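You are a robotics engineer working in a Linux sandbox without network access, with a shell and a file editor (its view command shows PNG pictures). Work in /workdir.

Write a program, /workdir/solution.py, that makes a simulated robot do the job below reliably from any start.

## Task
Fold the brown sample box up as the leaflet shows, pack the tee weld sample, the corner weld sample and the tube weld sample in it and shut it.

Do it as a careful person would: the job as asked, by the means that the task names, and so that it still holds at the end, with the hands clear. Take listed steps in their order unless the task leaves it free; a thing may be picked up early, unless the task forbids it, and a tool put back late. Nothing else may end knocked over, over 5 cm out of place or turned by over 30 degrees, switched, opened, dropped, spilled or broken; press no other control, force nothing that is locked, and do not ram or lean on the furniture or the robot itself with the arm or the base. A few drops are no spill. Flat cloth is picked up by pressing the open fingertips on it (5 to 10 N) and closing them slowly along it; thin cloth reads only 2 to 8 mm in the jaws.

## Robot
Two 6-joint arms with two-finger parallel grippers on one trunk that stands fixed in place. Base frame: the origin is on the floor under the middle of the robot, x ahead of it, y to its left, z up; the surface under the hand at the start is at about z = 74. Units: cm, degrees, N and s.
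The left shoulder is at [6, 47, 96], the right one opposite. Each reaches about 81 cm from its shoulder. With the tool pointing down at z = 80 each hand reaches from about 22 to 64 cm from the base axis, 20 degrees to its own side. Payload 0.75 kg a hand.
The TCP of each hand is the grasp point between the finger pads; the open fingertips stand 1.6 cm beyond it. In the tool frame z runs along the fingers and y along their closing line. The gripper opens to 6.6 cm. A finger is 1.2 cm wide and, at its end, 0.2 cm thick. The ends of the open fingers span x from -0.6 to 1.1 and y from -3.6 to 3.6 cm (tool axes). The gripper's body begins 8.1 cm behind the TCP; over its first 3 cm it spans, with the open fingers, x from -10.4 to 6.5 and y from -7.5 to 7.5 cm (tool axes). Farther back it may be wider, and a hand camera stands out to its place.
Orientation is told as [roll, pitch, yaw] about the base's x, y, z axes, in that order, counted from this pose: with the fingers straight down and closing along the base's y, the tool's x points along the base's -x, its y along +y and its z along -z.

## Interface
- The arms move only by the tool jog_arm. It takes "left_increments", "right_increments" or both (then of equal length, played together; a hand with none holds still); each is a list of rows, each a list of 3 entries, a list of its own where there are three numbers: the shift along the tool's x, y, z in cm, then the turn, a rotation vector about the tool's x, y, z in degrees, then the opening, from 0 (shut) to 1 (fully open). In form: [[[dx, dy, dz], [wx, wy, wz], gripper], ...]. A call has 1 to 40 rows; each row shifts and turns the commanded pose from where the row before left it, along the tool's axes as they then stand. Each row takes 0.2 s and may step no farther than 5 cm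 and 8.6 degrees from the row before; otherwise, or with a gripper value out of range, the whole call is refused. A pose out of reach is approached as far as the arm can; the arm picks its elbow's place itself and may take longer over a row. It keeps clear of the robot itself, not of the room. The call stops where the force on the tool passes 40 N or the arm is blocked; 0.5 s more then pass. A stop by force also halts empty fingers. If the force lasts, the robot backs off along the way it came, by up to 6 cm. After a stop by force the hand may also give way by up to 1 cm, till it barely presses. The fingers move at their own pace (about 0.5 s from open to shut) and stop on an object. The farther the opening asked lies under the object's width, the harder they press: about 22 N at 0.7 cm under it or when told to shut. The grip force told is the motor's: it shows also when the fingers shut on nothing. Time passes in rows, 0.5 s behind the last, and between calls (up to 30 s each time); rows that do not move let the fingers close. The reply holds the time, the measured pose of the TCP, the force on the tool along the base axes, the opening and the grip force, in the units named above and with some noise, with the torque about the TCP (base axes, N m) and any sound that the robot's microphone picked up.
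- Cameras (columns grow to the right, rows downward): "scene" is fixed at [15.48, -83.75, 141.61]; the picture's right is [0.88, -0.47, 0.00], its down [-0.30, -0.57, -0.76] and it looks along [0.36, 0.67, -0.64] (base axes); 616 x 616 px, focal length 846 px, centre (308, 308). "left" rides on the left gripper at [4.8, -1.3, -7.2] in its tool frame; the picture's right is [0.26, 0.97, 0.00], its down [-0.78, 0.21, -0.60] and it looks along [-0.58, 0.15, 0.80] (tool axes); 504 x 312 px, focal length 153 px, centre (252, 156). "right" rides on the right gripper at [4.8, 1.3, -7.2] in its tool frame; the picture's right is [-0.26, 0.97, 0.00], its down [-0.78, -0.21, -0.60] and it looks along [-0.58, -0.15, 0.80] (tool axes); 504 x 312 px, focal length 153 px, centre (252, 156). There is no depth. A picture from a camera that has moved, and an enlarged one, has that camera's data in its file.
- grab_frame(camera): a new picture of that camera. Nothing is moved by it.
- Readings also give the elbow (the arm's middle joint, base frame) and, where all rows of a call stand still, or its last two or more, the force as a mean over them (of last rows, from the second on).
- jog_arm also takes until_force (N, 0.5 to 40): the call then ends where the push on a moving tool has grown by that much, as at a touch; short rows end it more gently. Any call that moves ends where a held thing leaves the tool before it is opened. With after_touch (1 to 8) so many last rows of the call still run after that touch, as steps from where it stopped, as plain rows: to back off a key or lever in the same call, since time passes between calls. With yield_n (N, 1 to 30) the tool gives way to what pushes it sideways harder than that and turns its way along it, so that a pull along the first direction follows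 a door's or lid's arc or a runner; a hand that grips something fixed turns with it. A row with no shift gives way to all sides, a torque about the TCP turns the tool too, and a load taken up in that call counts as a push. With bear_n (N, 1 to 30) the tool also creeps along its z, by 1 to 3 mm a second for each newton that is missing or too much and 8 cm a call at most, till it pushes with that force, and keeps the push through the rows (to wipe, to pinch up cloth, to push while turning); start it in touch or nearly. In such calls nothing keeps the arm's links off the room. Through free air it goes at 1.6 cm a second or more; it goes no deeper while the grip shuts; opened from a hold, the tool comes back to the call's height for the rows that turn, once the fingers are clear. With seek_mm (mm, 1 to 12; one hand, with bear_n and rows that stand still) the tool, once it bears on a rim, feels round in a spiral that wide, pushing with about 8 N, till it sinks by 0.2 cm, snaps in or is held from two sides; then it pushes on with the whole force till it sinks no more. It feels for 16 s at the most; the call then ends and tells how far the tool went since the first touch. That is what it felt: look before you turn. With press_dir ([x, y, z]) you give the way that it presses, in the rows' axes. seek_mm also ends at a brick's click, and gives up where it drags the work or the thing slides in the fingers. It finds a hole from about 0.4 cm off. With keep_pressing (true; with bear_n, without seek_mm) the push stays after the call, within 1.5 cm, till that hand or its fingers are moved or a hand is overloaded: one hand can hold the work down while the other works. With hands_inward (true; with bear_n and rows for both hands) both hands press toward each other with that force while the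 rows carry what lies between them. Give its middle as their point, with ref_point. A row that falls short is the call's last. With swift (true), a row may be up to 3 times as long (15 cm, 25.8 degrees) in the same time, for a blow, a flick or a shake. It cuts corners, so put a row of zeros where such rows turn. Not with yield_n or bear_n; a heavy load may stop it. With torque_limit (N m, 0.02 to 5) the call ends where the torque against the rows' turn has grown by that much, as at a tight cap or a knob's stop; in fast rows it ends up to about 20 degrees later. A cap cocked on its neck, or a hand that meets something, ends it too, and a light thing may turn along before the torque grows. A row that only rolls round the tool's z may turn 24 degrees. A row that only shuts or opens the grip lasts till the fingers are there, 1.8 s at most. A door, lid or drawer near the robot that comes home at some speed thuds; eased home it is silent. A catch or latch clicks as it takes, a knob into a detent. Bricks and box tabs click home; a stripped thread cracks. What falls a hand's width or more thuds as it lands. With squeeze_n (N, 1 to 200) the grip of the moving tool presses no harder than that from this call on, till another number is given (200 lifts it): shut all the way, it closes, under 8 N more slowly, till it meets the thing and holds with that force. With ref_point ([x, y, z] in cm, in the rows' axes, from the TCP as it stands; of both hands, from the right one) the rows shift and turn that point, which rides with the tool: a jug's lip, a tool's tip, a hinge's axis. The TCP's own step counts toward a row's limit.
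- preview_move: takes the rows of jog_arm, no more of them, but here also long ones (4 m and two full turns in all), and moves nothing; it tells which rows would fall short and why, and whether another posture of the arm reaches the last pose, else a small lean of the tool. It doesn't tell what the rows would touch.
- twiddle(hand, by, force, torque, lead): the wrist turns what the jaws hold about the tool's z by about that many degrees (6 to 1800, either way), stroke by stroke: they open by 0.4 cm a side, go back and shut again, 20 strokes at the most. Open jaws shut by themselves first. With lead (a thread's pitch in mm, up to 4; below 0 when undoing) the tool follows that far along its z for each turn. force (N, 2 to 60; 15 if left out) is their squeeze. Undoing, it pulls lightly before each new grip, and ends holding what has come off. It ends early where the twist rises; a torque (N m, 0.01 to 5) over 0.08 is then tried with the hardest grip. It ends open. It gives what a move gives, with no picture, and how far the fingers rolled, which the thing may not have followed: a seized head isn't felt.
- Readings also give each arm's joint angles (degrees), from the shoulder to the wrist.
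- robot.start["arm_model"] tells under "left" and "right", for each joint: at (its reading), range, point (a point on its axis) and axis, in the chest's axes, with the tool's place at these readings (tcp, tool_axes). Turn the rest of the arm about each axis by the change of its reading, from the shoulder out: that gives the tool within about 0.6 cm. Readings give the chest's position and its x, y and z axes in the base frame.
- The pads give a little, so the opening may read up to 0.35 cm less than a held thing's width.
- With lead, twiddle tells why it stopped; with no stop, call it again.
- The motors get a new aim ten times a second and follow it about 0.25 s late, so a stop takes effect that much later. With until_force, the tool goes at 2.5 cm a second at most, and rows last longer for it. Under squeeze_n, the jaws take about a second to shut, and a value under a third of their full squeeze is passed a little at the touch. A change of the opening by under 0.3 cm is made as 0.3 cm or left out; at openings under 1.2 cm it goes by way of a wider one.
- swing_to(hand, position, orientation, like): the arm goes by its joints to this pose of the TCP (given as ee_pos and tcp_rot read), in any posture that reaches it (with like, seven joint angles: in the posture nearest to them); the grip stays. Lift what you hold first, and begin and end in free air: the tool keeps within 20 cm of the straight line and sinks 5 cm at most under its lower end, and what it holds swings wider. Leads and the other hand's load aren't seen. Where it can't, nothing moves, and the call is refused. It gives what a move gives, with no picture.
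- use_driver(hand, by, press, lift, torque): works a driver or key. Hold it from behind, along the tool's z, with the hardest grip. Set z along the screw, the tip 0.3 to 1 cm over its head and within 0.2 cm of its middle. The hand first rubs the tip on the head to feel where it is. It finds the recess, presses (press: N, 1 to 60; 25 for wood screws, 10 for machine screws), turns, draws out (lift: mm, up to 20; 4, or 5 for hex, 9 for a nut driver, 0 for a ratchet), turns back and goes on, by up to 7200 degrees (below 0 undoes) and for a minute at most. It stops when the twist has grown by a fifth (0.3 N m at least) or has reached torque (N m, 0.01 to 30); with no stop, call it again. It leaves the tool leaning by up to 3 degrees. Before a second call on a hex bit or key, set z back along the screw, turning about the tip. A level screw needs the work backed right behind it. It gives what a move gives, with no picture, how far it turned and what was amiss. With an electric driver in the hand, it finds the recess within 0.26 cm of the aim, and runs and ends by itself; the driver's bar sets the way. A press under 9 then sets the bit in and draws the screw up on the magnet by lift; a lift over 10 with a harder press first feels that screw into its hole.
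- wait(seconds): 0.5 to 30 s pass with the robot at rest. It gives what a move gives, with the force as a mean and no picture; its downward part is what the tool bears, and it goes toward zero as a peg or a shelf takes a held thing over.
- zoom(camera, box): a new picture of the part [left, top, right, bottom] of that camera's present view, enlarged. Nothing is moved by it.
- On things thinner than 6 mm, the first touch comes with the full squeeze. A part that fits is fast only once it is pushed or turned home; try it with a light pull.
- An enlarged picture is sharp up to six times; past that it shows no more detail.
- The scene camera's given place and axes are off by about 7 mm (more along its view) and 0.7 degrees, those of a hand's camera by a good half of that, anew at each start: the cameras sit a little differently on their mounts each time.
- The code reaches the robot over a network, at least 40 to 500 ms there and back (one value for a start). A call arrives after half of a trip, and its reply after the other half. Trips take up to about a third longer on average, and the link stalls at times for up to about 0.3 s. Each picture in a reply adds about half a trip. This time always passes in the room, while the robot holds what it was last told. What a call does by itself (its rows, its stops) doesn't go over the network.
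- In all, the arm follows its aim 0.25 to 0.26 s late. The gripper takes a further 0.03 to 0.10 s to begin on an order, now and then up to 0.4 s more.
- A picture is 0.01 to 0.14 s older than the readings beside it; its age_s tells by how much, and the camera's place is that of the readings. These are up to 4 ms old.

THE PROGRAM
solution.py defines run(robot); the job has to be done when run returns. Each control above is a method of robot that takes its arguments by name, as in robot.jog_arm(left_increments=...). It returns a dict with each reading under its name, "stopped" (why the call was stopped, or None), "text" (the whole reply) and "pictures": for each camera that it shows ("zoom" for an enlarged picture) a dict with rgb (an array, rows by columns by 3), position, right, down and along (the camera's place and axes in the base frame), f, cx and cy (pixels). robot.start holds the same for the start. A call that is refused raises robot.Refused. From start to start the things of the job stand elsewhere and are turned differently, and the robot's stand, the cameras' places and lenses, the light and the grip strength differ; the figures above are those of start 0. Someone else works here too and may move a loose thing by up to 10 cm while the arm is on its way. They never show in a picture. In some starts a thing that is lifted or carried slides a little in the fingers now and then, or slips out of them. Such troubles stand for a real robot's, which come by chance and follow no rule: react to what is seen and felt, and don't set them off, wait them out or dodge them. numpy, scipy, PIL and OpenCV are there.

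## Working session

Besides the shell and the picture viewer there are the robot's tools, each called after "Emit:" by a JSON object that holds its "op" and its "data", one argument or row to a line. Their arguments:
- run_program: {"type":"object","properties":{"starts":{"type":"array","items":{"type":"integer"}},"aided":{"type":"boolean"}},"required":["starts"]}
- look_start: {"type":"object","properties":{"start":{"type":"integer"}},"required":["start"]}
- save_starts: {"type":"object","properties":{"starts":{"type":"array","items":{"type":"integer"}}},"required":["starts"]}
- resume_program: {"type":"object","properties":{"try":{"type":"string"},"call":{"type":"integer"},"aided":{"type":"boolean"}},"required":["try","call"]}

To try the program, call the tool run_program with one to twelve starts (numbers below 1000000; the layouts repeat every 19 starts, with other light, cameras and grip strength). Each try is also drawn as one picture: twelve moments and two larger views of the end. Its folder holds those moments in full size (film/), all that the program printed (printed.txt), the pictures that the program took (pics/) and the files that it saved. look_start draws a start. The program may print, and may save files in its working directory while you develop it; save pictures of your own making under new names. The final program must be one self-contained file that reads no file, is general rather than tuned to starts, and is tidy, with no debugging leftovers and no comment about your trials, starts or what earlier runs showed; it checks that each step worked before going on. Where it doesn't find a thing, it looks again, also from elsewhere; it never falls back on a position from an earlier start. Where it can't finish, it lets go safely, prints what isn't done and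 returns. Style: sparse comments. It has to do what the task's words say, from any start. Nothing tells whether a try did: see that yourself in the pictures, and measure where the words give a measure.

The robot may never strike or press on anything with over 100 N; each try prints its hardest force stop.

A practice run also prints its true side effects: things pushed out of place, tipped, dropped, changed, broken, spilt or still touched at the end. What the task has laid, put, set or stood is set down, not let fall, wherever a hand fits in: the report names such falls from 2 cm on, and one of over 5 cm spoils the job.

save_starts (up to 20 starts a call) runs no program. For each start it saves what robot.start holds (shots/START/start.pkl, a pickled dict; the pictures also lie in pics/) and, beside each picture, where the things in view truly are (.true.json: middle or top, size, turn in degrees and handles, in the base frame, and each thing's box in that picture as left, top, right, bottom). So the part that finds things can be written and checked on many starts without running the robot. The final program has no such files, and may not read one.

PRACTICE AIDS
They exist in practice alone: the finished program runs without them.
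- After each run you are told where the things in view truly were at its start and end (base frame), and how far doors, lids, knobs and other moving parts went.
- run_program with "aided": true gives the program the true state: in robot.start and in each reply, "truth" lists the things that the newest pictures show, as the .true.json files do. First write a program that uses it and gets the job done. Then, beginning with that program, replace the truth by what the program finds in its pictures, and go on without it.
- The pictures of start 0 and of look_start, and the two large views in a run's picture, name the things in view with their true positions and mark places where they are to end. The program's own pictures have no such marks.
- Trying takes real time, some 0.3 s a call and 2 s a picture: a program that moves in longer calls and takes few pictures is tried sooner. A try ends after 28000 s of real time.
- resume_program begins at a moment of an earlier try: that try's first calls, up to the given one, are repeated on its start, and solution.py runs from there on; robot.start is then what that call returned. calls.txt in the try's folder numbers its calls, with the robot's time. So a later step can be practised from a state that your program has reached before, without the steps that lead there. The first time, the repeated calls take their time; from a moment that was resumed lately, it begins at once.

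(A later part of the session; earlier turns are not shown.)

View /tmp/m.png

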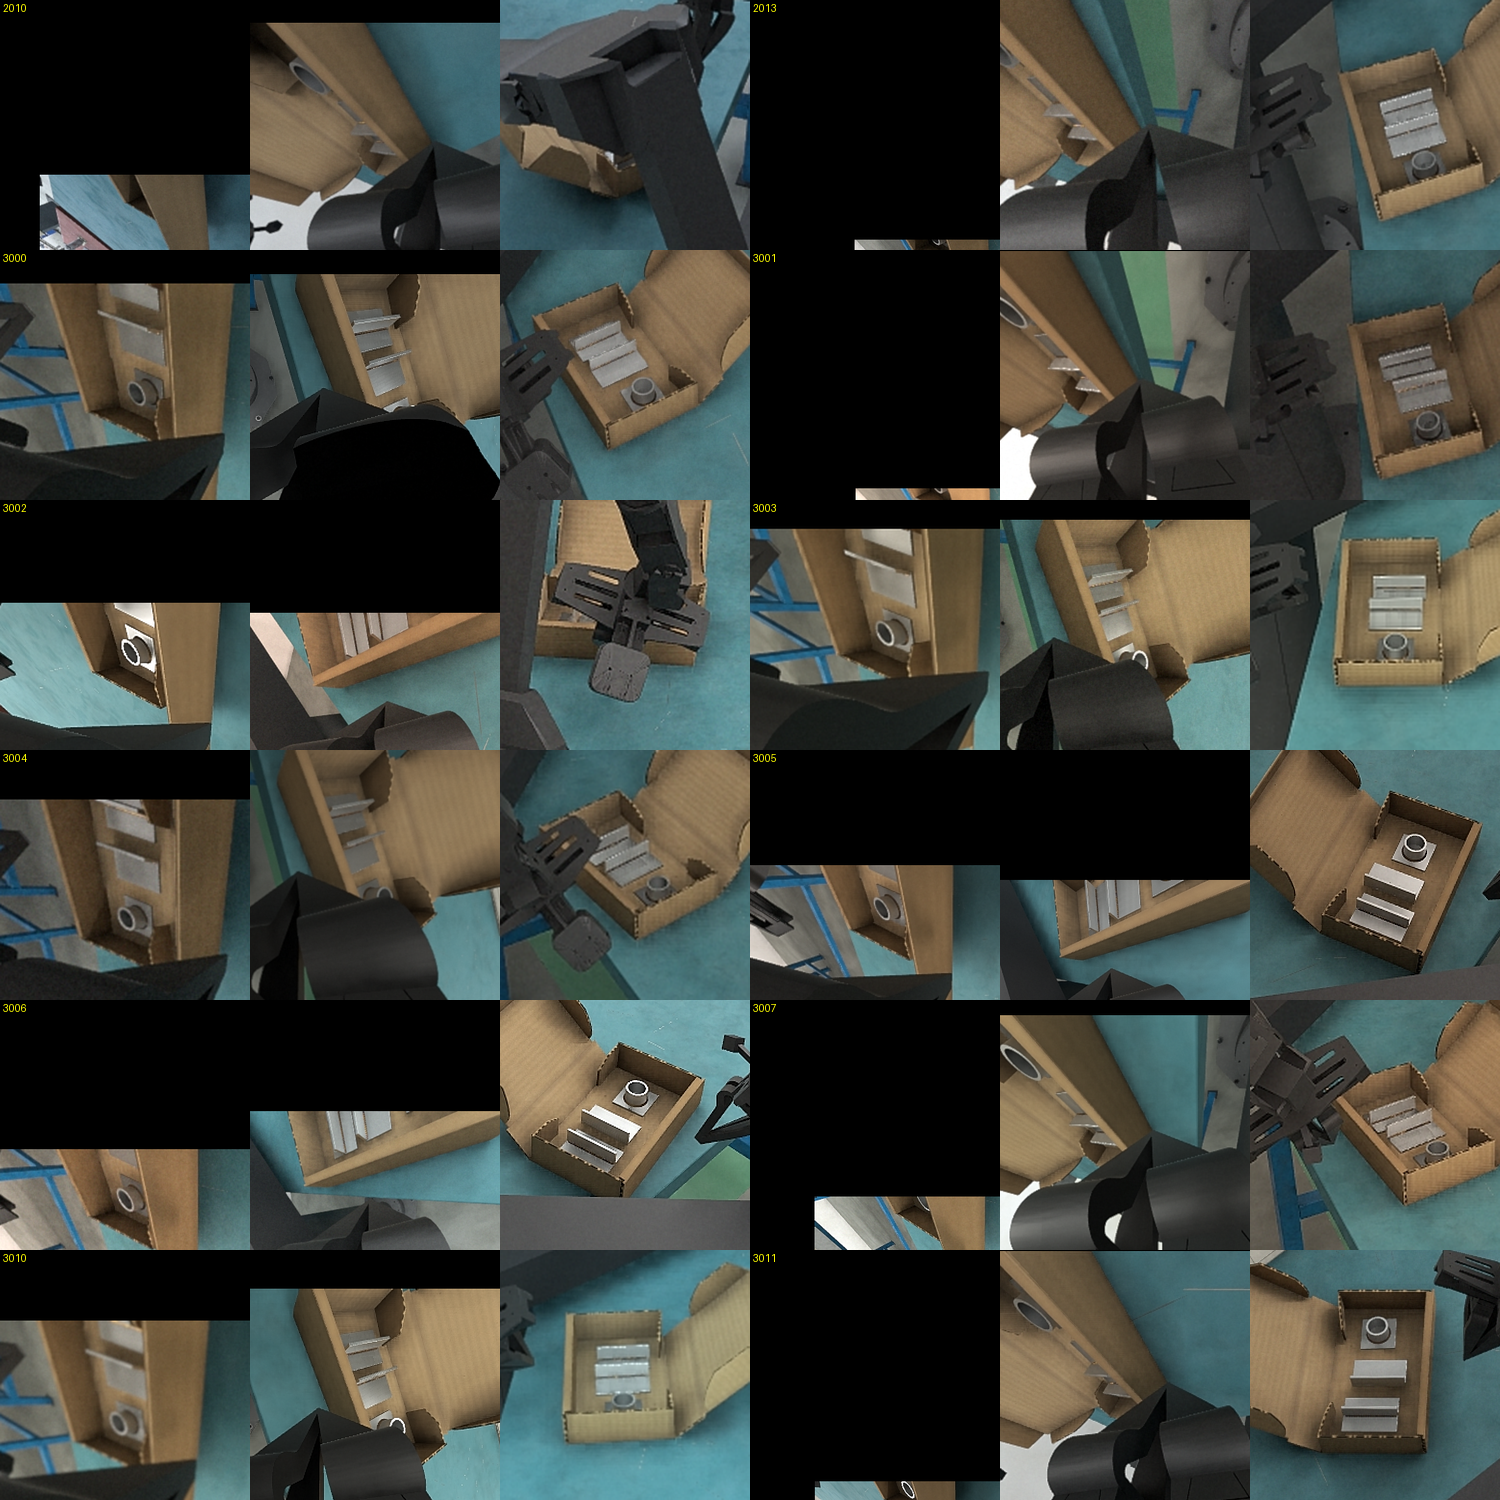

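```bash
cd /workdir && cat dev/final.py && cat dev/final_subs.py | head -150 && python3 dev/final.py && wc -l solution.py && python3 -m pyflakes solution.py 2>&1 | head
```

```text
import glob, re, sys, ast
text = ''.join(open(f).read() for f in sorted(glob.glob('/workdir/src/*.py')))
out = []
for line in text.split('\n'):
    s = line.strip()
    if re.match(r'(note|snap|peek|save|looked|spotted)\(', s) or ': note(' in s:
        continue
    if s.endswith('# debug'):
        continue
    out.append(line)
text = '\n'.join(out)
def sub(a, b, n=1):
    global text
    assert text.count(a) == n, (text.count(a), a)
    text = text.replace(a, b)
exec(open('/workdir/dev/final_subs.py').read())
text = re.sub(r'\n{4,}', '\n\n\n', text).rstrip('\n') + '\n'
ast.parse(text)
open(sys.argv[1] if len(sys.argv) > 1 else '/workdir/solution.py', 'w').write(text)
# unused names
tree = ast.parse(text)
for fn in ast.walk(tree):
    if isinstance(fn, ast.FunctionDef):
        stored = {n.id for n in ast.walk(fn) if isinstance(n, ast.Name) and isinstance(n.ctx, ast.Store)} | {h.name for h in ast.walk(fn) if isinstance(h, ast.ExceptHandler) and h.name} | {a.arg for a in fn.args.args}
        loaded = {n.id for n in ast.walk(fn) if isinstance(n, ast.Name) and isinstance(n.ctx, ast.Load)}
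        un = stored - loaded - {'_', 'self'}
        if un: print('unused in', fn.name, un)
loaded = {n.id for n in ast.walk(tree) if isinstance(n, ast.Name) and isinstance(n.ctx, ast.Load)} | {n.attr for n in ast.walk(tree) if isinstance(n, ast.Attribute) and isinstance(n.ctx, ast.Load)}
names = {n.name for n in ast.walk(tree) if isinstance(n, (ast.FunctionDef, ast.ClassDef))} | {n.id for s in tree.body if isinstance(s, ast.Assign) for n in ast.walk(s) if isinstance(n, ast.Name) and isinstance(n.ctx, ast.Store)} | {n.attr for n in ast.walk(tree) if isinstance(n, ast.Attribute) and isinstance(n.ctx, ast.Store)} | {(a.asname or a.name) for s in tree.body if isinstance(s, (ast.Import, ast.ImportFrom)) for a in s.names}
print('never read:', names - loaded)
print(len(text.split('\n')), 'lines; longest', max(map(len, text.split('\n'))))
sub('''            except Trouble as trouble:
                continue
''', '''            except Trouble:
                continue
''')
sub('''            except Trouble as trouble:
                self.recover()
                self.doubts = []''', '''            except Trouble:
                self.recover()
                self.doubts = []''')
sub('''        self.go(**{hand: way[2:5]}, step=0.5, spin=4)
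        self.go(**{hand: way[5:8]}, step=0.5, spin=4)
        self.go(**{hand: way[8:-3]}, step=0.4, spin=4)
        self.go(**{hand: way[-3:-1]}, step=0.4, spin=4)
''', '''        for stretch, step in ((way[2:5], 0.5), (way[5:8], 0.5), (way[8:-3], 0.4), (way[-3:-1], 0.4)):
            self.go(**{hand: stretch}, step=step, spin=4)
''')
sub('''        self.go(**{hand: way[4:8]})
        self.go(**{hand: way[8:]})
''', '''        for stretch in (way[4:8], way[8:]):
            self.go(**{hand: stretch})
''')
never read: {'run', 'brown', '__getitem__', 'paper'}
2063 lines; longest 160
2062 solution.py
python3.13: No module named pyflakes
```

```bash
cd /workdir && sed -n 1,430p solution.py
```

```text
import re
from functools import partial
from itertools import product

import numpy as np
import cv2
from scipy.ndimage import map_coordinates
from scipy.optimize import least_squares
from scipy.spatial import ConvexHull, KDTree
from scipy.spatial.transform import Rotation

HANDS = ('left', 'right')
UP = np.array([0., 0., 1.])


def vec(*a):
    return np.array(a, float)


def unit(v):
    v = np.asarray(v, float)
    return v / np.linalg.norm(v)


def sin(deg):
    return np.sin(np.radians(deg))


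def cos(deg):
    return np.cos(np.radians(deg))


def turn(deg):
    return cv2.Rodrigues(np.radians(np.asarray(deg, float)))[0]


def turn_of(R):
    return np.degrees(Rotation.from_matrix(R).as_rotvec())


def wrap(deg):
    return (deg + 180) % 360 - 180


def about(axis, deg):
    i, j, c, s = (axis + 1) % 3, (axis + 2) % 3, cos(deg), sin(deg)
    R = np.zeros(np.shape(deg) + (3, 3))
    R[..., axis, axis], R[..., i, i], R[..., j, j], R[..., j, i], R[..., i, j] = 1, c, c, s, -s
    return R


rx, ry, rz = (partial(about, axis) for axis in range(3))


def bearing(deg):
    return vec(cos(deg), sin(deg), 0)


def length(v):
    return np.linalg.norm(v, axis=-1)


def gap_to(others, points):
    """How far points lie from the nearest of others, seen from above."""
    return KDTree(others[:, :2]).query(points[..., :2])[0]


def axes(z, y):
    z = unit(z)
    y = unit(y - z * np.dot(y, z))
    return np.stack([np.cross(y, z), y, z], 1)


class Trouble(Exception):
    pass


class Cramped(Trouble):
    """The hands cannot carry out a plan with the box where it stands."""

    def __init__(self, *plan):
        super().__init__('the hands cannot get at the box')
        self.plan = plan


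# ---------------------------------------------------------------- arms

DOWN = np.diag([-1., 1., -1.])
UPPER, UPPER_BEND, FORE, WRIST = 30.59, 11.23, 30.0, 19.98
TIP = vec(0.45, 0, 1.61)
SPAN = 6.6
FRICTION = vec(0.28, 0.7, 0.55, 0.1, 0.13, 0.24)
STIFFNESS = vec(43, 265, 227, 10, 37, 10.4)
LIMITS = np.array([[-170, 170], [-100, 68], [25, 174], [-170, 170], [12, 123], [-171, 171]])
FINGER_BALLS = np.array([(0, 0, -1.2, 0.8), (-0.1, 0.2, -3.2, 1.5), (-0.4, 0.6, -6.2, 2.7)])
RAIL_BALLS = np.array([(-0.7, 6, -10, 2.6), (-0.7, 2.4, -10, 2.9)])
HAND_BALLS = np.r_[FINGER_BALLS, FINGER_BALLS * [1, -1, 1, 1], RAIL_BALLS, RAIL_BALLS * [1, -1, 1, 1],
                   [(-0.7, 0, -13.4, 3.3), (4.3, 0, -9, 2.1), (-8.7, 0, -13.2, 3.2), (-4.5, 0, -14.5, 2.3), (-0.45, 0, -17, 3.6), (-0.45, 0, -21.6, 3.6)]]
JAW_SHIFTS = np.outer(np.repeat([1, -1, 0], [3, 3, 10]), (0, SPAN / 2, 0))


class Arm:
    """Kinematics and state of one arm. Poses are those of the middle of the fingertips."""

    def __init__(self, name, reading):
        self.name = name
        self.side = 1 if name == 'left' else -1
        self.shoulder = np.add(reading['chest position'], reading['arm_model'][name]['point'][1])
        self.offset, self.mount, self.drift = np.zeros((3, 6))
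        self.read(reading)
        picture, (p, R) = reading['pictures'][name], self.told
        self.camera = ((picture['position'] - p) @ R - TIP, R.T @ np.stack([picture[k] for k in ('right', 'down', 'along')], 1))
        self.grip = min(1., self.gap / SPAN)
        self.resume()

    def read(self, r):
        a, s = r[self.name + '_joint angles'], -self.side
        rough = vec(s * a[0], a[1], a[3], s * a[4], a[5], s * a[6])
        R = Rotation.from_euler('xyz', r[self.name + '_tcp_rot'], degrees=True).as_matrix() @ DOWN
        self.told = (vec(*r[self.name + '_ee_pos']), R)
        fine = self.ik(self.told[0] + R @ TIP, R, rough)
        self.q = fine if fine is not None and np.abs(fine - rough).max() < 0.4 else rough
        self.gap = r[self.name + '_finger_gap']
        self.force = vec(*r[self.name + '_wrist_force'])

    def chain(self, q):
        q = np.moveaxis(q, -1, 0)
        A = rz(q[0])
        elbow = self.shoulder + (A @ ry(q[1] + UPPER_BEND))[..., 2] * UPPER
        F = A @ ry(q[1] + q[2] - 90)
        return elbow, elbow + F[..., 0] * FORE, F @ rx(q[3]) @ ry(q[4]) @ rx(q[5]) @ ry(90)

    def fk(self, q):
        _, wrist, R = self.chain(q)
        return wrist + R @ (TIP + [0, 0, WRIST]), R

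    def pose(self):
        return self.fk(self.q + self.offset)

    def solve(self, p, R):
        """The joint angles for poses, with the wrist bent the usual way; NaN where out of reach."""
        d = p - R @ (TIP + [0, 0, WRIST]) - self.shoulder
        far = np.where((length(d) > 8) & (length(d) < UPPER + FORE - 0.002), length(d), np.nan)
        waist = np.degrees(np.arctan2(d[..., 1], d[..., 0]))
        upper = np.degrees(np.arctan2(length(d[..., :2]), d[..., 2]) - np.arccos((UPPER**2 + far**2 - FORE**2) / (2 * UPPER * far)))
        bend = 180 - np.degrees(np.arccos((UPPER**2 + FORE**2 - far**2) / (2 * UPPER * FORE)))
        M = (rz(waist) @ ry(upper + bend - 90)).swapaxes(-1, -2) @ R @ ry(-90)
        wrist = np.arctan2(M[..., 1, 0], -M[..., 2, 0]), np.arccos(M[..., 0, 0].clip(-1, 1)), np.arctan2(M[..., 0, 1], M[..., 0, 2])
        return np.stack([waist, upper - UPPER_BEND, bend + UPPER_BEND, *np.degrees(wrist)], -1)

    def ik(self, p, R, near):
        """The joint angles for a pose that lie nearest to the given ones, or None."""
        q = self.solve(p, R)
        options = [near + wrap(o - near) for o in (q, q * [1, 1, 1, 1, -1, 1] + [0, 0, 0, 180, 0, 180])]
        return None if np.isnan(q).any() else min(options, key=lambda o: np.abs(o - near).sum())

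    def ease(self, q):
        """How many degrees postures stay away from the joints' ends and from a stretched arm or wrist."""
        return np.nan_to_num(np.minimum(q - LIMITS[:, 0], LIMITS[:, 1] - q).min(-1), nan=-99)

    def balls(self, q, grip):
        elbow, wrist, R = (a[..., None, :] if i < 2 else a for i, a in enumerate(self.chain(q)))
        hand = HAND_BALLS[:, :3] + np.multiply.outer(grip, JAW_SHIFTS) + TIP + [0, 0, WRIST]
        centres = np.concatenate([wrist + hand @ R.swapaxes(-1, -2), wrist + (elbow - wrist) * vec(0.25, 0.5, 0.75, 1)[:, None]], -2)
        return np.concatenate([centres, np.ones_like(centres[..., :1]) * np.r_[HAND_BALLS[:, 3], [4.5] * 4][:, None]], -1)

    def commanded(self, q, push):
        bend = self.give(q, push) * (length(push) > 4)[..., None] if push.any() else 0
        return q - self.offset + bend + [0, -1, -0.5, 0, 0, 0]

    def bodies(self, q, grip, push=np.zeros(3)):
        """The arm's balls where it truly is, and where its command puts it for the robot's own guard."""
        return np.stack([self.balls(q, grip), self.balls(self.commanded(q, push), grip)], -3)

    def give(self, q, push):
        """How far the joints yield when the fingertips push with this force."""
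        tips = self.fk(q[..., None, :] + 0.01 * np.eye(7, 6))[0]
        levers = (tips[..., :6, :] - tips[..., 6:, :]) / np.radians(0.01) / 100
        return np.degrees((levers * push[..., None, :]).sum(-1) / STIFFNESS)

    def trail(self, q):
        """How far the command has to lead the joints, for their weight and for their friction on the present heading."""
        elbow, wrist, R = self.chain(q)
        load = (1.5 * (elbow - self.shoulder) + wrist - elbow + 5 * R[:, 2]) @ rz(q[0])[:, 0] / 40 - 1.37
        sag = vec(0, -1.15 - 0.7 * load, -0.45, np.cross(R[:, 2], UP) @ (wrist - elbow) / 21, 0, 0)
        return sag + self.drift + (FRICTION + vec(0, 0.5 * load, 0, 0, 0, 0)) * self.heading

    def orders(self, path, gently=False):
        """The poses to command for a path, with the joints' sag, friction and give made up for."""
        q, out = self.q, []
        for p, R, grip, push in path:
            want = self.ik(p, R, q + self.offset)
            bend = self.give(want, push) if push.any() else np.zeros(6)
            want = want - self.offset
            drive = want - q + (bend - self.bend) * (np.abs(want - q) < 0.03) * ((FRICTION < 0.3) | (np.linalg.norm(push) > 8))
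            swing = 0.25 if gently else 2
            self.heading = np.clip(self.heading + np.clip(drive / 0.06, -swing, swing), -1, 1)
            q, self.bend, self.push, self.goal, self.grip = want, bend, push, (p, R), grip
            P, Q = self.fk(q + bend + self.trail(q))
            out.append((P - Q @ TIP, Q, grip))
        return out

    def rows(self, orders):
        out = []
        for P, Q, grip in orders:
            p, R = self.cmd
            out.append([(R.T @ (P - p)).tolist(), turn_of(R.T @ Q).tolist(), float(grip)])
            self.cmd = (P, Q)
        return out

    def resume(self):
        self.cmd, self.goal, self.heading = self.told, self.pose(), np.zeros(6)
        self.push, self.bend = np.zeros(3), np.zeros(6)

    def lag(self):
        q = self.ik(self.cmd[0] + self.cmd[1] @ TIP, self.cmd[1], self.q)
        return np.zeros(6) if q is None else q - self.q

    def learn_sag(self, before):
        moved = (np.abs(self.q - before) > 1.0) & (np.abs(self.heading) > 0.99)
        self.drift = self.drift + 0.4 * moved * np.clip(self.lag() - self.trail(self.q), -1, 1)


class Rig:
    def __init__(self, robot):
        self.robot = robot
        self.arms = {h: Arm(h, robot.start) for h in HANDS}
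        self.reply, self.heard, self.carrying, self.adrift = robot.start, '', None, False

    def __getitem__(self, hand):
        return self.arms[hand]

    def take(self, reply):
        self.reply = reply
        self.heard += ' '.join(re.findall(r'heard:(.*)', reply['text']))
        for arm in self.arms.values():
            arm.read(reply)

    def move(self, ways, step=1.5, spin=6., free=False, rest=0, **options):
        """Moves the hands together through their waypoints (p, R, opening, push); None keeps a value."""
        last = {h: (*self[h].goal, self[h].grip, self[h].push) for h in ways}
        paths = {h: [] for h in ways}
        for k in range(max(map(len, ways.values()))):
            ends, n = {}, 1
            for h, way in ways.items():
                point = tuple(way[k]) if k < len(way) else ()
                ends[h] = [old if new is None else new for old, new in zip(last[h], (point + (None,) * 4))]
                n = max(n, int(np.ceil(max(np.linalg.norm(ends[h][0] - last[h][0]) / step,
                                           np.linalg.norm(turn_of(last[h][1].T @ ends[h][1])) / spin,
                                           np.linalg.norm(ends[h][3] - last[h][3]) / 3))))
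            for h, (P, Q, G, F) in ends.items():
                p, R, g, f = last[h]
                w = turn_of(R.T @ Q)
                paths[h] += [(p + (P - p) * t, R @ turn(w * t), g + (G - g) * t, f + (F - f) * t)
                             for t in np.arange(1, n + 1) / n]
                last[h] = (P, Q, G, F)
        return self.play({h: path + path[-1:] * rest for h, path in paths.items()}, free, **options)

    def play(self, paths, free=False, gently=False, **options):
        before = {h: self[h].q for h in paths}
        if any(np.isnan(self[h].solve(*map(np.array, list(zip(*path))[:2]))).any() for h, path in paths.items()):
            raise Trouble('a hand cannot reach that far')
        orders = {h: self[h].orders(path, gently) for h, path in paths.items()}
        while any(orders.values()):
            standing = {h: (*self[h].cmd, self[h].grip) for h in HANDS}
            try:
                self.take(self.robot.jog_arm(**{h + '_increments': self[h].rows(todo[:40]) for h, todo in orders.items()}, **options))
            except self.robot.Refused as refusal:
                for h in HANDS:
                    self[h].cmd, self[h].goal = standing[h][:2], self[h].pose()
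                raise Trouble('a move was refused: %s' % refusal)
            stop = self.reply['stopped']
            if stop and 'left the tool' in stop and not self.carrying:
                orders = self.catch_up(orders, standing, int(re.search(r'row (\d+)', stop).group(1)) - 1)
            elif stop or 'out of reach' in self.reply['text']:
                for arm in self.arms.values():
                    arm.resume()
                self.adrift = not stop
                raise Trouble('a hand was stopped: %s' % (stop or 'out of reach'))
            else:
                orders = {h: todo[40:] for h, todo in orders.items()}
        for h in paths if free else ():
            self[h].learn_sag(before[h])

    def catch_up(self, orders, standing, done):
        """The orders left after a stop, which has set both commands to the measured poses."""
        count = len(next(iter(orders.values()))) - done
        rest = {h: orders[h][done:] if h in orders else [standing[h]] * count for h in HANDS}
        for h, todo in rest.items():
            (p, R), (P, Q, grip) = self[h].told, todo[0]
            self[h].cmd = (p, R)
            todo[:0] = [(p + (P - p) * t, R @ turn(turn_of(R.T @ Q) * t), grip) for t in (0.25, 0.5, 0.75)]
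        return rest

    def restate(self):
        """Gives the commanded poses anew, which are not known after a move has fallen short."""
        for h, arm in self.arms.items():
            turned = Rotation.from_matrix(arm.cmd[1] @ DOWN).as_euler('xyz', degrees=True)
            try:
                self.take(self.robot.swing_to(hand=h, position=arm.cmd[0].tolist(), orientation=turned.tolist(), like=list(self.reply[h + '_joint angles'])))
            except self.robot.Refused:
                return
        self.adrift = False

    def wait(self, seconds):
        self.take(self.robot.wait(seconds=seconds))


# ---------------------------------------------------------------- the box

TABLE = 74.0
HALF_CARD = 0.15
SIDE_X, SIDE_END, EAR_Y, WALL_Y, HEIGHT = 9.15, 13.05, 5.32, 5.65, 3.91
TOP_Y, INNER_Y, INNER_END = 9.56, 10.24, 13.81
WING_X, WING_END, FLAP_Y, FLAP_END = 8.77, 11.83, 19.87, 22.9
MIDDLE = vec(0, 4, 0)


def mirrored(half):
    return half + [(-x, y) for x, y in half[::-1]]


def blank_panels():
    """Per panel: parent, direction away from its crease, the crease's distance, outline on the flat blank."""
    panels = {
        'base': (None, (0, -1), -WALL_Y, mirrored([(SIDE_X, -WALL_Y), (SIDE_X, WALL_Y)])),
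        'front': ('base', (0, -1), WALL_Y, mirrored([(9.27, -TOP_Y), (9.27, -6.18), (SIDE_X, -WALL_Y)])),
        'top': ('front', (0, -1), TOP_Y, mirrored([(8.85, -INNER_Y), (8.85, -TOP_Y)])),
        'inner': ('top', (0, -1), INNER_Y, mirrored([(8.56, -INNER_END), (8.85, -INNER_Y)])),
        'back': (None, (0, 1), WALL_Y, mirrored([(SIDE_X, WALL_Y), (SIDE_X, TOP_Y)])),
        'lid': ('back', (0, 1), TOP_Y, mirrored([(WING_X, TOP_Y), (WING_X, FLAP_Y)])),
        'flap': ('lid', (0, 1), FLAP_Y, mirrored([(8.2, FLAP_Y), (7.08, FLAP_END)]))}
    for s in (1, -1):
        for name, parent, away, crease, outline in (
                ('side', 'base', (s, 0), SIDE_X, [(SIDE_X, -5.33), (SIDE_END, -5.33), (SIDE_END, 5.33), (SIDE_X, 5.33)]),
                ('front ear', ('side', s), (0, -1), EAR_Y,
                 [(9.47, -10.27), (11.82, -10.27), (12.85, -8.28), (12.85, -EAR_Y), (9.47, -EAR_Y)]),
                ('back ear', ('side', s), (0, 1), EAR_Y, [(9.48, EAR_Y), (12.85, EAR_Y), (12.85, 7.95), (11.87, 9.9), (9.48, 9.9)]),
                ('tab', 'inner', None, 0, [(3.46, -14.11), (6.57, -14.11), (6.75, -INNER_END), (3.29, -INNER_END)]),
                ('wing', 'lid', (s, 0), WING_X, [(WING_X, 10.15), (9.35, 10.3), (9.97, 10.71), (10.61, 11.42), (11.23, 12.32),
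                                                 (WING_END, 13.56), (WING_END, 17.94), (WING_X, 19.13)])):
            panels[name, s] = (parent, away, crease, [(s * x, y) for x, y in outline][::s])
    return panels


class Panel:
    def __init__(self, parent, away, crease, outline):
        self.parent, self.away = parent, away and vec(*away, 0)
        self.pivot = away and self.away * crease + UP * HALF_CARD
        self.corners = np.c_[outline, np.full(len(outline), HALF_CARD)]
        sides = np.roll(self.corners, -1, 0) - self.corners
        self.normals = np.array([unit(np.cross(d, UP)) for d in sides])
        counts = (np.linalg.norm(sides, axis=1) / 0.4).astype(int)
        self.rim = np.array([a + d * (i + 0.5) / n for a, d, n in zip(self.corners, sides, counts) for i in range(n)])
        self.rim_normals = np.repeat(self.normals, counts, 0)
        middle = self.corners.mean(0)
        self.spots = np.r_[self.rim[::4], (self.rim[::10] + middle) / 2, [middle]]

    def holds(self, points):
        return (points @ self.normals.T < (self.corners * self.normals).sum(1)).all(-1)


PANELS = {name: Panel(*data) for name, data in blank_panels().items()}
CREASES = [name for name, panel in PANELS.items() if panel.away is not None]


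class Box:
    """Place (x, y, yaw) and crease angles. Its own axes: X along the long side, Y towards the lid.
    The angles of the base and the back wall both count from the table, about the crease between them."""

    def __init__(self, place, angles=()):
        self.place = np.array(place, float)
        self.angles = {**dict.fromkeys(CREASES, 0.), **dict(angles)}
        self.origin, self.axes = vec(*self.place[:2], TABLE), rz(self.place[2])

    def bent(self, angles):
        return Box(self.place, {**self.angles, **angles})

    def world(self, p):
        return self.origin + np.asarray(p, float) @ self.axes.T

    def spots(self):
        return np.concatenate([PANELS[name].spots @ R.T + t for name, (R, t) in self.frames().items()])

    def off(self, place):
        """How far the box is from a place, with three degrees counting as a centimetre."""
        return max(length(self.place[:2] - place[:2]), abs(wrap(self.place[2] - place[2])) / 3)

    def towards(self, place, share):
        """The box part of the way to a place, turning about the middle of the blank."""
        a, b = self.world(MIDDLE), Box(place).world(MIDDLE)
        return centred(a + (b - a) * share, self.place[2] + wrap(place[2] - self.place[2]) * share).bent(self.angles)

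    def local(self, p):
        return (np.asarray(p, float) - self.origin) @ self.axes

    def frames(self):
        frames = {None: (self.axes, self.origin)}
        for name, panel in PANELS.items():
            R, t = frames[panel.parent]
            if self.angles.get(name):
                Q = turn(np.cross(panel.away, UP) * self.angles[name])
                R, t = R @ Q, t + R @ (panel.pivot - Q @ panel.pivot)
            frames[name] = (R, t)
        del frames[None]
        return frames


def centred(middle, yaw):
    return Box((*(middle - rz(yaw) @ MIDDLE)[:2], yaw))


def card_depth(frames, eye, rays):
    """How far along each ray the nearest panel lies."""
    depth = np.full(len(rays), np.inf)
    for name, (R, t) in frames.items():
        o, d = (eye - t) @ R, rays @ R
        far = (HALF_CARD - o[2]) / np.where(np.abs(d[:, 2]) < 1e-6, 1e-6, d[:, 2])
        depth = np.where((far > 0) & (far < depth) & PANELS[name].holds(o + d * far[:, None]), far, depth)
    return depth


# ---------------------------------------------------------------- pictures

FINGER_EDGES = [[(0.96, 3.27, 1.61), (1.52, 4.31, -1.)], [(0.96, 3.27, 1.61), (-0.06, 3.27, 1.61)],
                [(-0.06, 3.27, 1.61), (-0.96, 3.51, -1.)]]
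TINTS = {'grey': (0.01, -0.03), 'table': (-0.42, 0.03), 'card': (0.17, -0.3)}  # logs of red and of blue over green


def balanced(rgb):
```

```bash
cd /workdir && sed -n 430,790p solution.py
```

```text
def balanced(rgb):
    """A picture without its colour cast, which is the shift that best accounts for all the known tints at once."""
    some = rgb[::3, ::3].reshape(-1, 3)
    some = some[some.sum(1) > 150] + 1.
    tints, casts = np.log(some[:, ::2] / some[:, 1:2]), np.linspace(-0.5, 0.5, 51)
    counts = np.array([cv2.GaussianBlur(np.histogram2d(*(tints - tint).T, 51, [(-0.51, 0.51)] * 2)[0], (0, 0), 2) for tint in TINTS.values()])
    scores = np.log(counts + 2e-5 * len(tints) + 1e-3).sum(0) - (casts[:, None]**2 + casts**2) / 0.08
    red, blue = casts[list(np.unravel_index(scores.argmax(), scores.shape))]
    return (rgb * np.exp([-red, 0, -blue])).astype(np.float32)


def sample(image, uv, order=1):
    return map_coordinates(image, [uv[..., 1] - 0.5, uv[..., 0] - 0.5], order=order)


class View:
    """A picture, sorted into card and table, with the pose that its camera is believed to have."""

    def __init__(self, picture, arm=None):
        self.f, self.centre, self.arm = picture['f'], vec(picture['cx'], picture['cy']), arm
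        self.eye = vec(*picture['position'])
        self.axes = np.stack([picture['right'], picture['down'], picture['along']], 1)
        self.given = (self.eye, self.axes)
        if arm:
            p, R = arm.told
            self.q, self.gap = arm.q, arm.gap
            self.given = ((self.eye - p) @ R - TIP, R.T @ self.axes)
        self.rgb = balanced(picture['rgb'])
        r, g, b = cv2.split(cv2.GaussianBlur(self.rgb, (0, 0), 0.7))
        total = r + g + b + 1
        self.card = (r - b > 0.1 * total) & (r > g) & (g > b) & (r > 45)
        self.table = (g - r > 0.06 * total) & (b - r > 0.05 * total) & (total > 90)
        self.brown = self.card & (r - b > 0.15 * total)
        self.paper = (r >= b - 0.02 * total) & (r - b < 0.12 * total) & (total > 270)
        tints = (((g + b) / 2 - r) / total, self.table), ((r - b) / total, self.card)
        self.ground = np.max([tint / np.median(np.r_[tint[mask], [0.2] * 200]) * 2.5 - 0.9 for tint, mask in tints], 0).clip(0, 1).astype(np.float32)
        self.kind = self.card.astype(np.float32) - self.table
        self.tone = self.rgb[..., 0] - 0.3 * self.rgb[..., 2]

    def pose(self, mount, offset=None):
        eye, axes_ = self.given[0] + mount[:3], turn(mount[3:]) @ self.given[1]
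        if self.arm:
            p, R = self.arm.fk(self.q + offset)
            eye, axes_ = p + R @ eye, R @ axes_
        return eye, axes_

    def project(self, points, pose=None):
        eye, axes_ = pose or (self.eye, self.axes)
        d = (points - eye) @ axes_
        return self.centre + self.f * d[..., :2] / np.maximum(d[..., 2:], 0.01)

    def rays(self, uv):
        return np.c_[(uv - self.centre) / self.f, np.ones(len(uv))] @ self.axes.T

    def shows(self, uv, margin=0):
        return ((uv > margin) & (uv < vec(*self.card.shape[::-1]) - margin)).all(-1)

    def agreement(self, frames):
        """How many more pixels show card than table where the panels would be."""
        mask = np.zeros(self.kind.shape, np.uint8)
        for name, (R, t) in frames.items():
            points = PANELS[name].corners @ R.T + t
            if ((points - self.eye) @ self.axes[:, 2]).min() < 1:
                points = np.r_[points, PANELS[name].rim @ R.T + t]
                points = points[(points - self.eye) @ self.axes[:, 2] > 1]
            if len(points):
                cv2.fillConvexPoly(mask, cv2.convexHull(self.project(points).astype(np.int32)), 1)
        return self.kind[mask > 0].sum()

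    def outline(self, frames):
        """Rim points that should stand out against the table: panel index, flat point, pixel, outward normal and pixels per cm."""
        index, flat, here, beside, out, seen = [], [], [], [], [], []
        for i, (name, (R, t)) in enumerate(frames.items()):
            rim, normals = PANELS[name].rim, PANELS[name].rim_normals
            along = np.cross(UP, normals)
            away = np.cross(along, rim - (self.eye - t) @ R)
            away *= np.sign((away * normals).sum(1))[:, None]
            points = rim + np.outer(np.sign(away[:, 2]), UP * HALF_CARD)
            index += [i] * len(rim)
            flat.append(points)
            seen.append(points @ R.T + t - self.eye)
            for store, p in ((here, points), (beside, points + 0.01 * along), (out, points + 1e-3 * away)):
                store.append(self.project(p @ R.T + t))
        index, flat, uv = np.array(index), np.concatenate(flat), np.concatenate(here)
        n = (np.concatenate(beside) - uv)[:, ::-1] * [1, -1]
        n *= (np.sign((n * (np.concatenate(out) - uv)).sum(1)) / (np.linalg.norm(n, axis=1) + 1e-9))[:, None]
        seen = np.concatenate(seen)
        keep = self.shows(uv, 4) & (seen[:, 2] < -0.15 * length(seen))
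        for step in (0.5, 3.5):
            keep[keep] = np.isinf(card_depth(frames, self.eye, self.rays(uv[keep] + step * n[keep])))
        return index[keep], flat[keep], uv[keep], n[keep], self.f / (seen[keep] @ self.axes[:, 2])

    def edges(self, uv, n, reach):
        """The nearest step from card to table along each normal: how far off, and whether there is one."""
        s = np.arange(-reach - 3, reach + 3.1, 0.5)
        line = uv[:, None] + n[:, None] * s[:, None]
        kind, tone = sample(self.kind, line, 0), sample(self.tone, line)
        drop = np.maximum(tone[:, 5:-7] - tone[:, 7:-5], 0) * (kind[:, 1:-11] > 0) * (kind[:, 11:-1] < 0)
        s = s[6:-6]
        nearest = s[np.where(drop > 4, np.abs(s), np.inf).argmin(1)]
        drop = drop * (np.abs(s - nearest[:, None]) < 3.1)
        weight = np.maximum(drop - 0.6 * drop.max(1, initial=0)[:, None], 0)
        return weight @ s / (weight.sum(1) + 1e-9), drop.max(1, initial=0) > 4


def align(views, model, spread, reaches):
    """Fits model(x) -> (box, camera poses) to the outlines. Gives x, its covariance, and outline points matched and missed."""
    x, spread = np.zeros(len(spread)), np.array(spread, float)
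    for reach in reaches:
        box, poses = model(x)
        frames, pairs = box.frames(), []
        for view, pose in zip(views, poses):
            view.eye, view.axes = pose
            index, flat, uv, n, _ = view.outline(frames)
            off, found = view.edges(uv, n, reach)
            pairs.append((index[found], flat[found], (uv + n * off[:, None])[found], n[found]))
        scale = max(0.5, reach / 5)

        def misses(x):
            box, poses = model(x)
            R, t = map(np.array, zip(*box.frames().values()))
            return np.concatenate([((view.project(np.einsum('nij,nj->ni', R[index], flat) + t[index], pose) - uv) * n).sum(1)
                                   for view, pose, (index, flat, uv, n) in zip(views, poses, pairs)])

        for _ in range(3):
            miss = misses(x)
            weight = 1 / (scale**2 + miss**2) / 4
            J = np.array([misses(x + 1e-3 * e) - miss for e in np.eye(len(x))]).T * 1e3
            cover = np.linalg.inv(J.T * weight @ J + np.diag(spread**-2))
            x = x - cover @ (J.T * weight @ miss + x / spread**2)
    box, poses = model(x)
    frames, matched, missed = box.frames(), 0, 0
    for view, pose in zip(views, poses):
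        view.eye, view.axes = pose
        _, _, uv, n, scale = view.outline(frames)
        off, found = view.edges(uv, n, 2)
        matched += (found & (np.abs(off) < 1.2)).sum()
        for side in (1, -1):
            beside = uv + side * n * np.maximum(3, 0.35 * scale)[:, None]
            bare = np.isinf(card_depth(frames, view.eye, view.rays(beside)))
            missed += (sample(view.kind, beside, 0) == 2 * bare - 1).sum()
    return x, cover, matched, missed


def place_camera(view, box, shift=2., twist=4., reaches=(40, 25, 15, 8, 4, 2, 2)):
    eye, axes_ = view.eye, view.axes
    return align([view], lambda x: (box, [(eye + x[:3], turn(x[3:]) @ axes_)]), [shift] * 3 + [twist] * 3, reaches)


def place_box(views, box, loose=(), shift=1., reaches=(16, 8, 4, 2, 2)):
    """The box as the views show it; loose tells how many degrees each uncertain crease may be off."""
    loose, poses = dict(loose), [(view.eye, view.axes) for view in views]

    def model(x):
        return Box(box.place + x[:3], {**box.angles, **{k: box.angles[k] + d for k, d in zip(loose, x[3:])}}), poses

    x, _, matched, missed = align(views, model, [shift, shift, 4 * shift, *loose.values()], reaches)
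    return model(x)[0], matched, missed


def likeliest(views, boxes):
    """The box that covers the card best; the first one unless another is clearly better."""
    weights = [min(length(boxes[0].spots() - view.eye).min() / 18, 1)**2 for view in views]
    scores = np.array([[view.agreement(frames) for view in views] for frames in map(Box.frames, boxes)]) @ weights
    changes = [sum(abs(a - boxes[0].angles[k]) for k, a in box.angles.items()) for box in boxes]
    return boxes[np.argmax(scores - 2 * np.array(changes))]


def search_box(views, box):
    for step, count, twist in ((3, 4, 15), (1, 2, 5)):
        shifts = step * np.arange(-count, count + 1)
        box = likeliest(views, [Box(box.place + d, box.angles) for d in product(shifts, shifts, twist * np.arange(-2, 3))])
    return box


GRID = np.stack(np.meshgrid(np.arange(0, 110, 0.5), np.arange(-75, 75, 0.5), [TABLE], indexing='ij'), -1)[:, :, 0]


def from_above(view, image, height=0.):
    return sample(image.astype(np.float32), view.project(GRID + UP * height))


def table_sides(views):
    """Unit normals and distances of the lines that bound the table, as far as it has been seen."""
    votes = []
    for view in views:
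        tints = view.rgb / (view.rgb.sum(-1, keepdims=True) + 1)
        usual = np.median(np.r_[tints[view.table], [[0.2, 0.4, 0.4]]], 0)
        alike = view.table & (length(tints - usual) < 0.45 * length(usual - 1 / 3))
        unlike = ~view.table & ~view.card & (view.rgb.sum(-1) > 200)
        near = length(GRID - view.eye) < 3.5 * (view.eye[2] - TABLE)
        votes.append([from_above(view, kind) * near for kind in (alike, unlike)])
    alike, unlike = np.sum(votes, 0)
    seen = cv2.morphologyEx(((alike > 1.5) & (alike > unlike)).astype(np.uint8), cv2.MORPH_OPEN, np.ones((5, 5)))
    _, labels, stats, _ = cv2.connectedComponentsWithStats(seen)
    return ConvexHull(GRID[(seen > 0) & (stats[labels, cv2.CC_STAT_AREA] > 400)][:, :2]).equations


def blank_guesses(views):
    """The likeliest place of the flat blank, and the likeliest with the lid the other way."""
    seen = sum(from_above(view, view.kind) for view in views)
    seen = np.pad(np.clip(seen, -1, 1), 54)
    cells = np.stack(np.meshgrid(*[np.arange(-54, 55) / 2] * 2, [0.], indexing='ij'), -1)[:, :, 0]
    guesses = []
    for yaw in range(0, 360, 4):
        shape = sum(panel.holds(cells @ rz(yaw)) for panel in PANELS.values()).clip(0, 1).astype(np.float32)
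        score = cv2.matchTemplate(seen, 2 * shape - cv2.dilate(shape, np.ones((11, 11))), cv2.TM_CCORR)
        guesses.append((score.max(), *GRID[np.unravel_index(score.argmax(), score.shape)][:2], wrap(yaw)))
    best = max(guesses)
    return [Box(g[1:]) for g in (best, max(g for g in guesses if abs(wrap(g[3] - best[3])) > 120))]


def find_leaflet(views):
    """Balls that cover the leaflet's board, known by its two large drawings and its foot on the table."""
    across = np.arange(-20.5, 21, 0.5)
    drawn = (np.abs(across + 9.7) < 5) | (np.abs(across - 10.4) < 5)
    rows = [('table', 0, -1.2, across), ('paper', 0, 0.9, across), ('brown', 4, 2.3, across[drawn]), ('paper', 4, 2.3, across[~drawn])]
    maps = [np.pad(np.max([from_above(v, getattr(v, kind), z) for v in views], 0), 44) for kind, z, _, _ in rows]
    best = (0.,)
    for yaw in range(-180, 1, 3):
        score = 1
        for seen, (_, _, back, line) in zip(maps, rows):
            cells = np.round(2 * np.c_[line, np.full(len(line), back)] @ rz(yaw)[:2, :2].T).astype(int) + 44
            kernel = np.zeros((89, 89), np.float32)
            kernel[tuple(cells.T)] = 1
            score = score * cv2.matchTemplate(seen, kernel / kernel.sum(), cv2.TM_CCORR)
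        best = max(best, (score.max(), *GRID[np.unravel_index(score.argmax(), score.shape)], yaw))
    if best[0] < 0.15:
        return np.zeros((0, 4))
    face = np.array([(a, 0.5 * b + 2, 0.866 * b - 1) for a in np.linspace(-19, 19, 11) for b in np.linspace(1, 28, 8)])
    return np.c_[vec(*best[1:4]) + face @ rz(best[4]).T, np.full(len(face), 3.3)]


SAMPLES = {'tee': (3, 2, 0), 'corner': (3, 1.6, 1.45), 'tube': (2, 2, 0)}


def sample_parts(name):
    """The corners of a sample's plate and of its upright part."""
    a, b, y = SAMPLES[name]
    upright = rz(np.arange(0, 360, 20))[..., 0] * 1.3 if name == 'tube' else np.array(list(product((-a, a), (y - 0.15, y + 0.15), [0])))
    return np.array(list(product((-a, a), (-b, b), (0, 0.3)))), np.r_[upright, upright + 2 * UP]


def sample_pattern(eye, name, yaw):
    """Weights, a millimetre apart on the table, that reward table or card round the sample's shape and punish them within."""
    shape = np.zeros((121, 121), np.uint8)
    for part, value in zip(sample_parts(name), (3, 1)):
        corners = part @ rz(-yaw)
        flat = (eye + (corners - eye) * eye[2] / (eye[2] - corners[:, 2:]))[:, 1::-1]
        cv2.fillConvexPoly(shape, cv2.convexHull(np.round(160 * (flat + 6)).astype(np.int32)), value, shift=4)
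    within = cv2.erode(shape, np.ones((3, 3))).astype(np.float32)
    around = (cv2.dilate(shape, np.ones((9, 9))) > 0) & (shape == 0)
    return (around / around.sum() - 2 * within / within.sum()).astype(np.float32)


def fit_sample(views, name, spot):
    """How well a sample matches the views near a spot, near 1 at best, and its place."""
    place, cells = vec(*spot[:2], 0), np.moveaxis(np.mgrid[-80:81, -80:81, :1][..., 0], 0, -1) / 10
    for twists in (np.arange(0, {'tee': 180, 'corner': 360, 'tube': 90}[name], 10), np.arange(-8, 9, 2)):
        origin = vec(*place[:2], TABLE)
        patches = [sample(view.ground, view.project(origin + cells)) for view in views]
        match = np.mean([[cv2.matchTemplate(patch, sample_pattern(view.eye - origin, name, place[2] + twist), cv2.TM_CCORR)
                          for twist in twists] for view, patch in zip(views, patches)], 0)
        k, i, j = np.unravel_index(match.argmax(), match.shape)
        place = place + (i / 10 - 2, j / 10 - 2, twists[k])
    return match.max(), place


def find_samples(views, box, allowed, needed):
    """The places of the samples that the views show in the allowed cells of the grid; needed gives, for a spot, the match that each must reach."""
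    radius = length(np.mgrid[-10:11, -10:11].T / 2)
    disc, ring = ((k / k.sum()).astype(np.float32) for k in (radius < 1.6, (radius > 4) & (radius < 5)))
    maps = [from_above(view, view.ground, 0.5) for view in views]
    hints = np.array([(1 - cv2.filter2D(m, -1, disc))**3 * cv2.filter2D(m, -1, ring) for m in maps])
    hint, found, frames = np.sort(hints, 0)[-3:].mean(0) * allowed, {}, box.frames()
    for _ in range(7):
        cell = np.unravel_index(hint.argmax(), hint.shape)
        if hint[cell] < 0.1:
            break
        spot = GRID[cell] + UP
        hint[length(GRID - GRID[cell]) < 3.5] = 0
        clear = [(h, v) for h, v in zip(hints[:, cell[0], cell[1]], views)
                 if v.shows(v.project(spot), 12) and card_depth(frames, v.eye, (spot - v.eye)[None])[0] > 1]
        chosen = [v for _, v in sorted(clear, key=lambda c: -c[0] * c[1].f / length(spot - c[1].eye))[:4]]
        if chosen:
            fits = {name: fit_sample(chosen, name, spot[:2]) for name in SAMPLES}
            spare, name = max((match - needed(name, place), name) for name, (match, place) in fits.items())
            if spare > found.get(name, (0,))[0]:
                found[name] = (spare, fits[name][1])
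    return {name: place for name, (_, place) in found.items()}


def finger_edges(views):
    """Points on the edges of the open fingers: where they are on the hand, their pixels and normals."""
    view = views[0]
    image = np.median([v.rgb[..., 1] for v in views], 0)
    ends = np.array([np.multiply(edge, [1, s, 1]) - TIP for s in (1, -1) for edge in FINGER_EDGES])
    points = ends[:, :1] + np.linspace(0.2, 0.7, 8)[:, None] * (ends[:, 1:] - ends[:, :1])
    inside = np.repeat([[(0.35, 3.6 * s, 0.3) - TIP] for s in (1, -1)], 3, 0)
    best = None
    for rise in np.arange(-1.2, 1.3, 0.2):
        pose = (view.given[0] + view.given[1][:, 2] * rise, view.given[1])
        uv = view.project(points, pose)
        n = np.array([unit(line[-1] - line[0])[::-1] * [1, -1] for line in uv])[:, None]
        n = n * np.sign(((uv - view.project(inside, pose)) * n).sum(-1))[..., None]
        shifts = np.stack(np.meshgrid(*[np.arange(-26, 27.)] * 2), -1).reshape(-1, 1, 1, 2)
        score = (sample(image, uv + shifts + 1.5 * n) - sample(image, uv + shifts - 1.5 * n)).clip(-40, 40).mean((1, 2))
        if best is None or score.max() > best[0]:
            best = (score.max(), uv + shifts[score.argmax()], n)
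    _, uv, n = best
    s = np.arange(-3, 3.1, 0.25)
    line = sample(image, uv[..., None, :] + n[..., None, :] * s[:, None])
    rise = line[..., 4:] - line[..., :-4]
    weight = np.maximum(rise - 0.6 * rise.max(-1, keepdims=True), 1e-9)
    return points, uv + n * (weight @ s[2:-2] / weight.sum(-1))[..., None], n


def calibrate(arms, sightings, boxes):
    """Joint offsets, camera mounts and the blank's places from (view, covariance, index of the place) sightings."""
    fingers = {h: finger_edges([v for v, _, _ in sightings if v.arm is arms[h] and v.gap > 6.4]) for h in HANDS}
    first = {h: next(v for v, _, _ in sightings if v.arm is arms[h]) for h in HANDS}
    noise = np.diag([0.08] * 3 + [0.2] * 3)**2
    whiten = [np.linalg.cholesky(np.linalg.inv(cover + noise)).T for _, cover, _ in sightings]
    spread = np.tile([2.5] * 6 + [0.5] * 3 + [0.4] * 3, 2)

    def misses(x):
        own = dict(zip(HANDS, x[:24].reshape(2, 2, 6)))
        out = [x[:24] / spread]
        for (view, _, k), W in zip(sightings, whiten):
            box, (offset, mount) = Box(boxes[k].place + x[24 + 3 * k:27 + 3 * k]), own[view.arm.name]
            eye, axes_ = view.pose(mount, offset)
            out.append(W @ np.r_[boxes[k].world(box.local(eye)) - view.eye, turn_of(boxes[k].axes @ box.axes.T @ axes_ @ view.axes.T)])
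        for h, (points, uv, n) in fingers.items():
            view, mount = first[h], own[h][1]
            out.append(((view.project(points, (view.given[0] + mount[:3], turn(mount[3:]) @ view.given[1])) - uv) * n).sum(-1).ravel() / 2)
        return np.concatenate(out)

    fit = least_squares(misses, np.zeros(24 + 3 * len(boxes)), loss='soft_l1', f_scale=1.5)
    for h, (offset, mount) in zip(HANDS, fit.x[:24].reshape(2, 2, 6)):
        arms[h].offset, arms[h].mount = offset, mount
    return [Box(box.place + d) for box, d in zip(boxes, fit.x[24:].reshape(-1, 3))]


# ---------------------------------------------------------------- moving about and looking

OTHER = {'left': 'right', 'right': 'left'}
NO_PUSH = (0, 0, 0)


def tool(facing, lean=0., towards=0.):
    """Fingers down with the hand's camera on the side `facing`, the hand then leant over `towards`; both are bearings."""
    return turn(vec(-sin(towards), cos(towards), 0) * lean) @ rz(facing + 180) @ DOWN


def lowest(R):
    """How far a corner of the shut fingertips hangs below their middle."""
    return 0.5 * abs(R[2, 0]) + 0.2 * abs(R[2, 1])


def apart(a, b):
    """The least gap between two sets of balls, over any leading axes."""
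```

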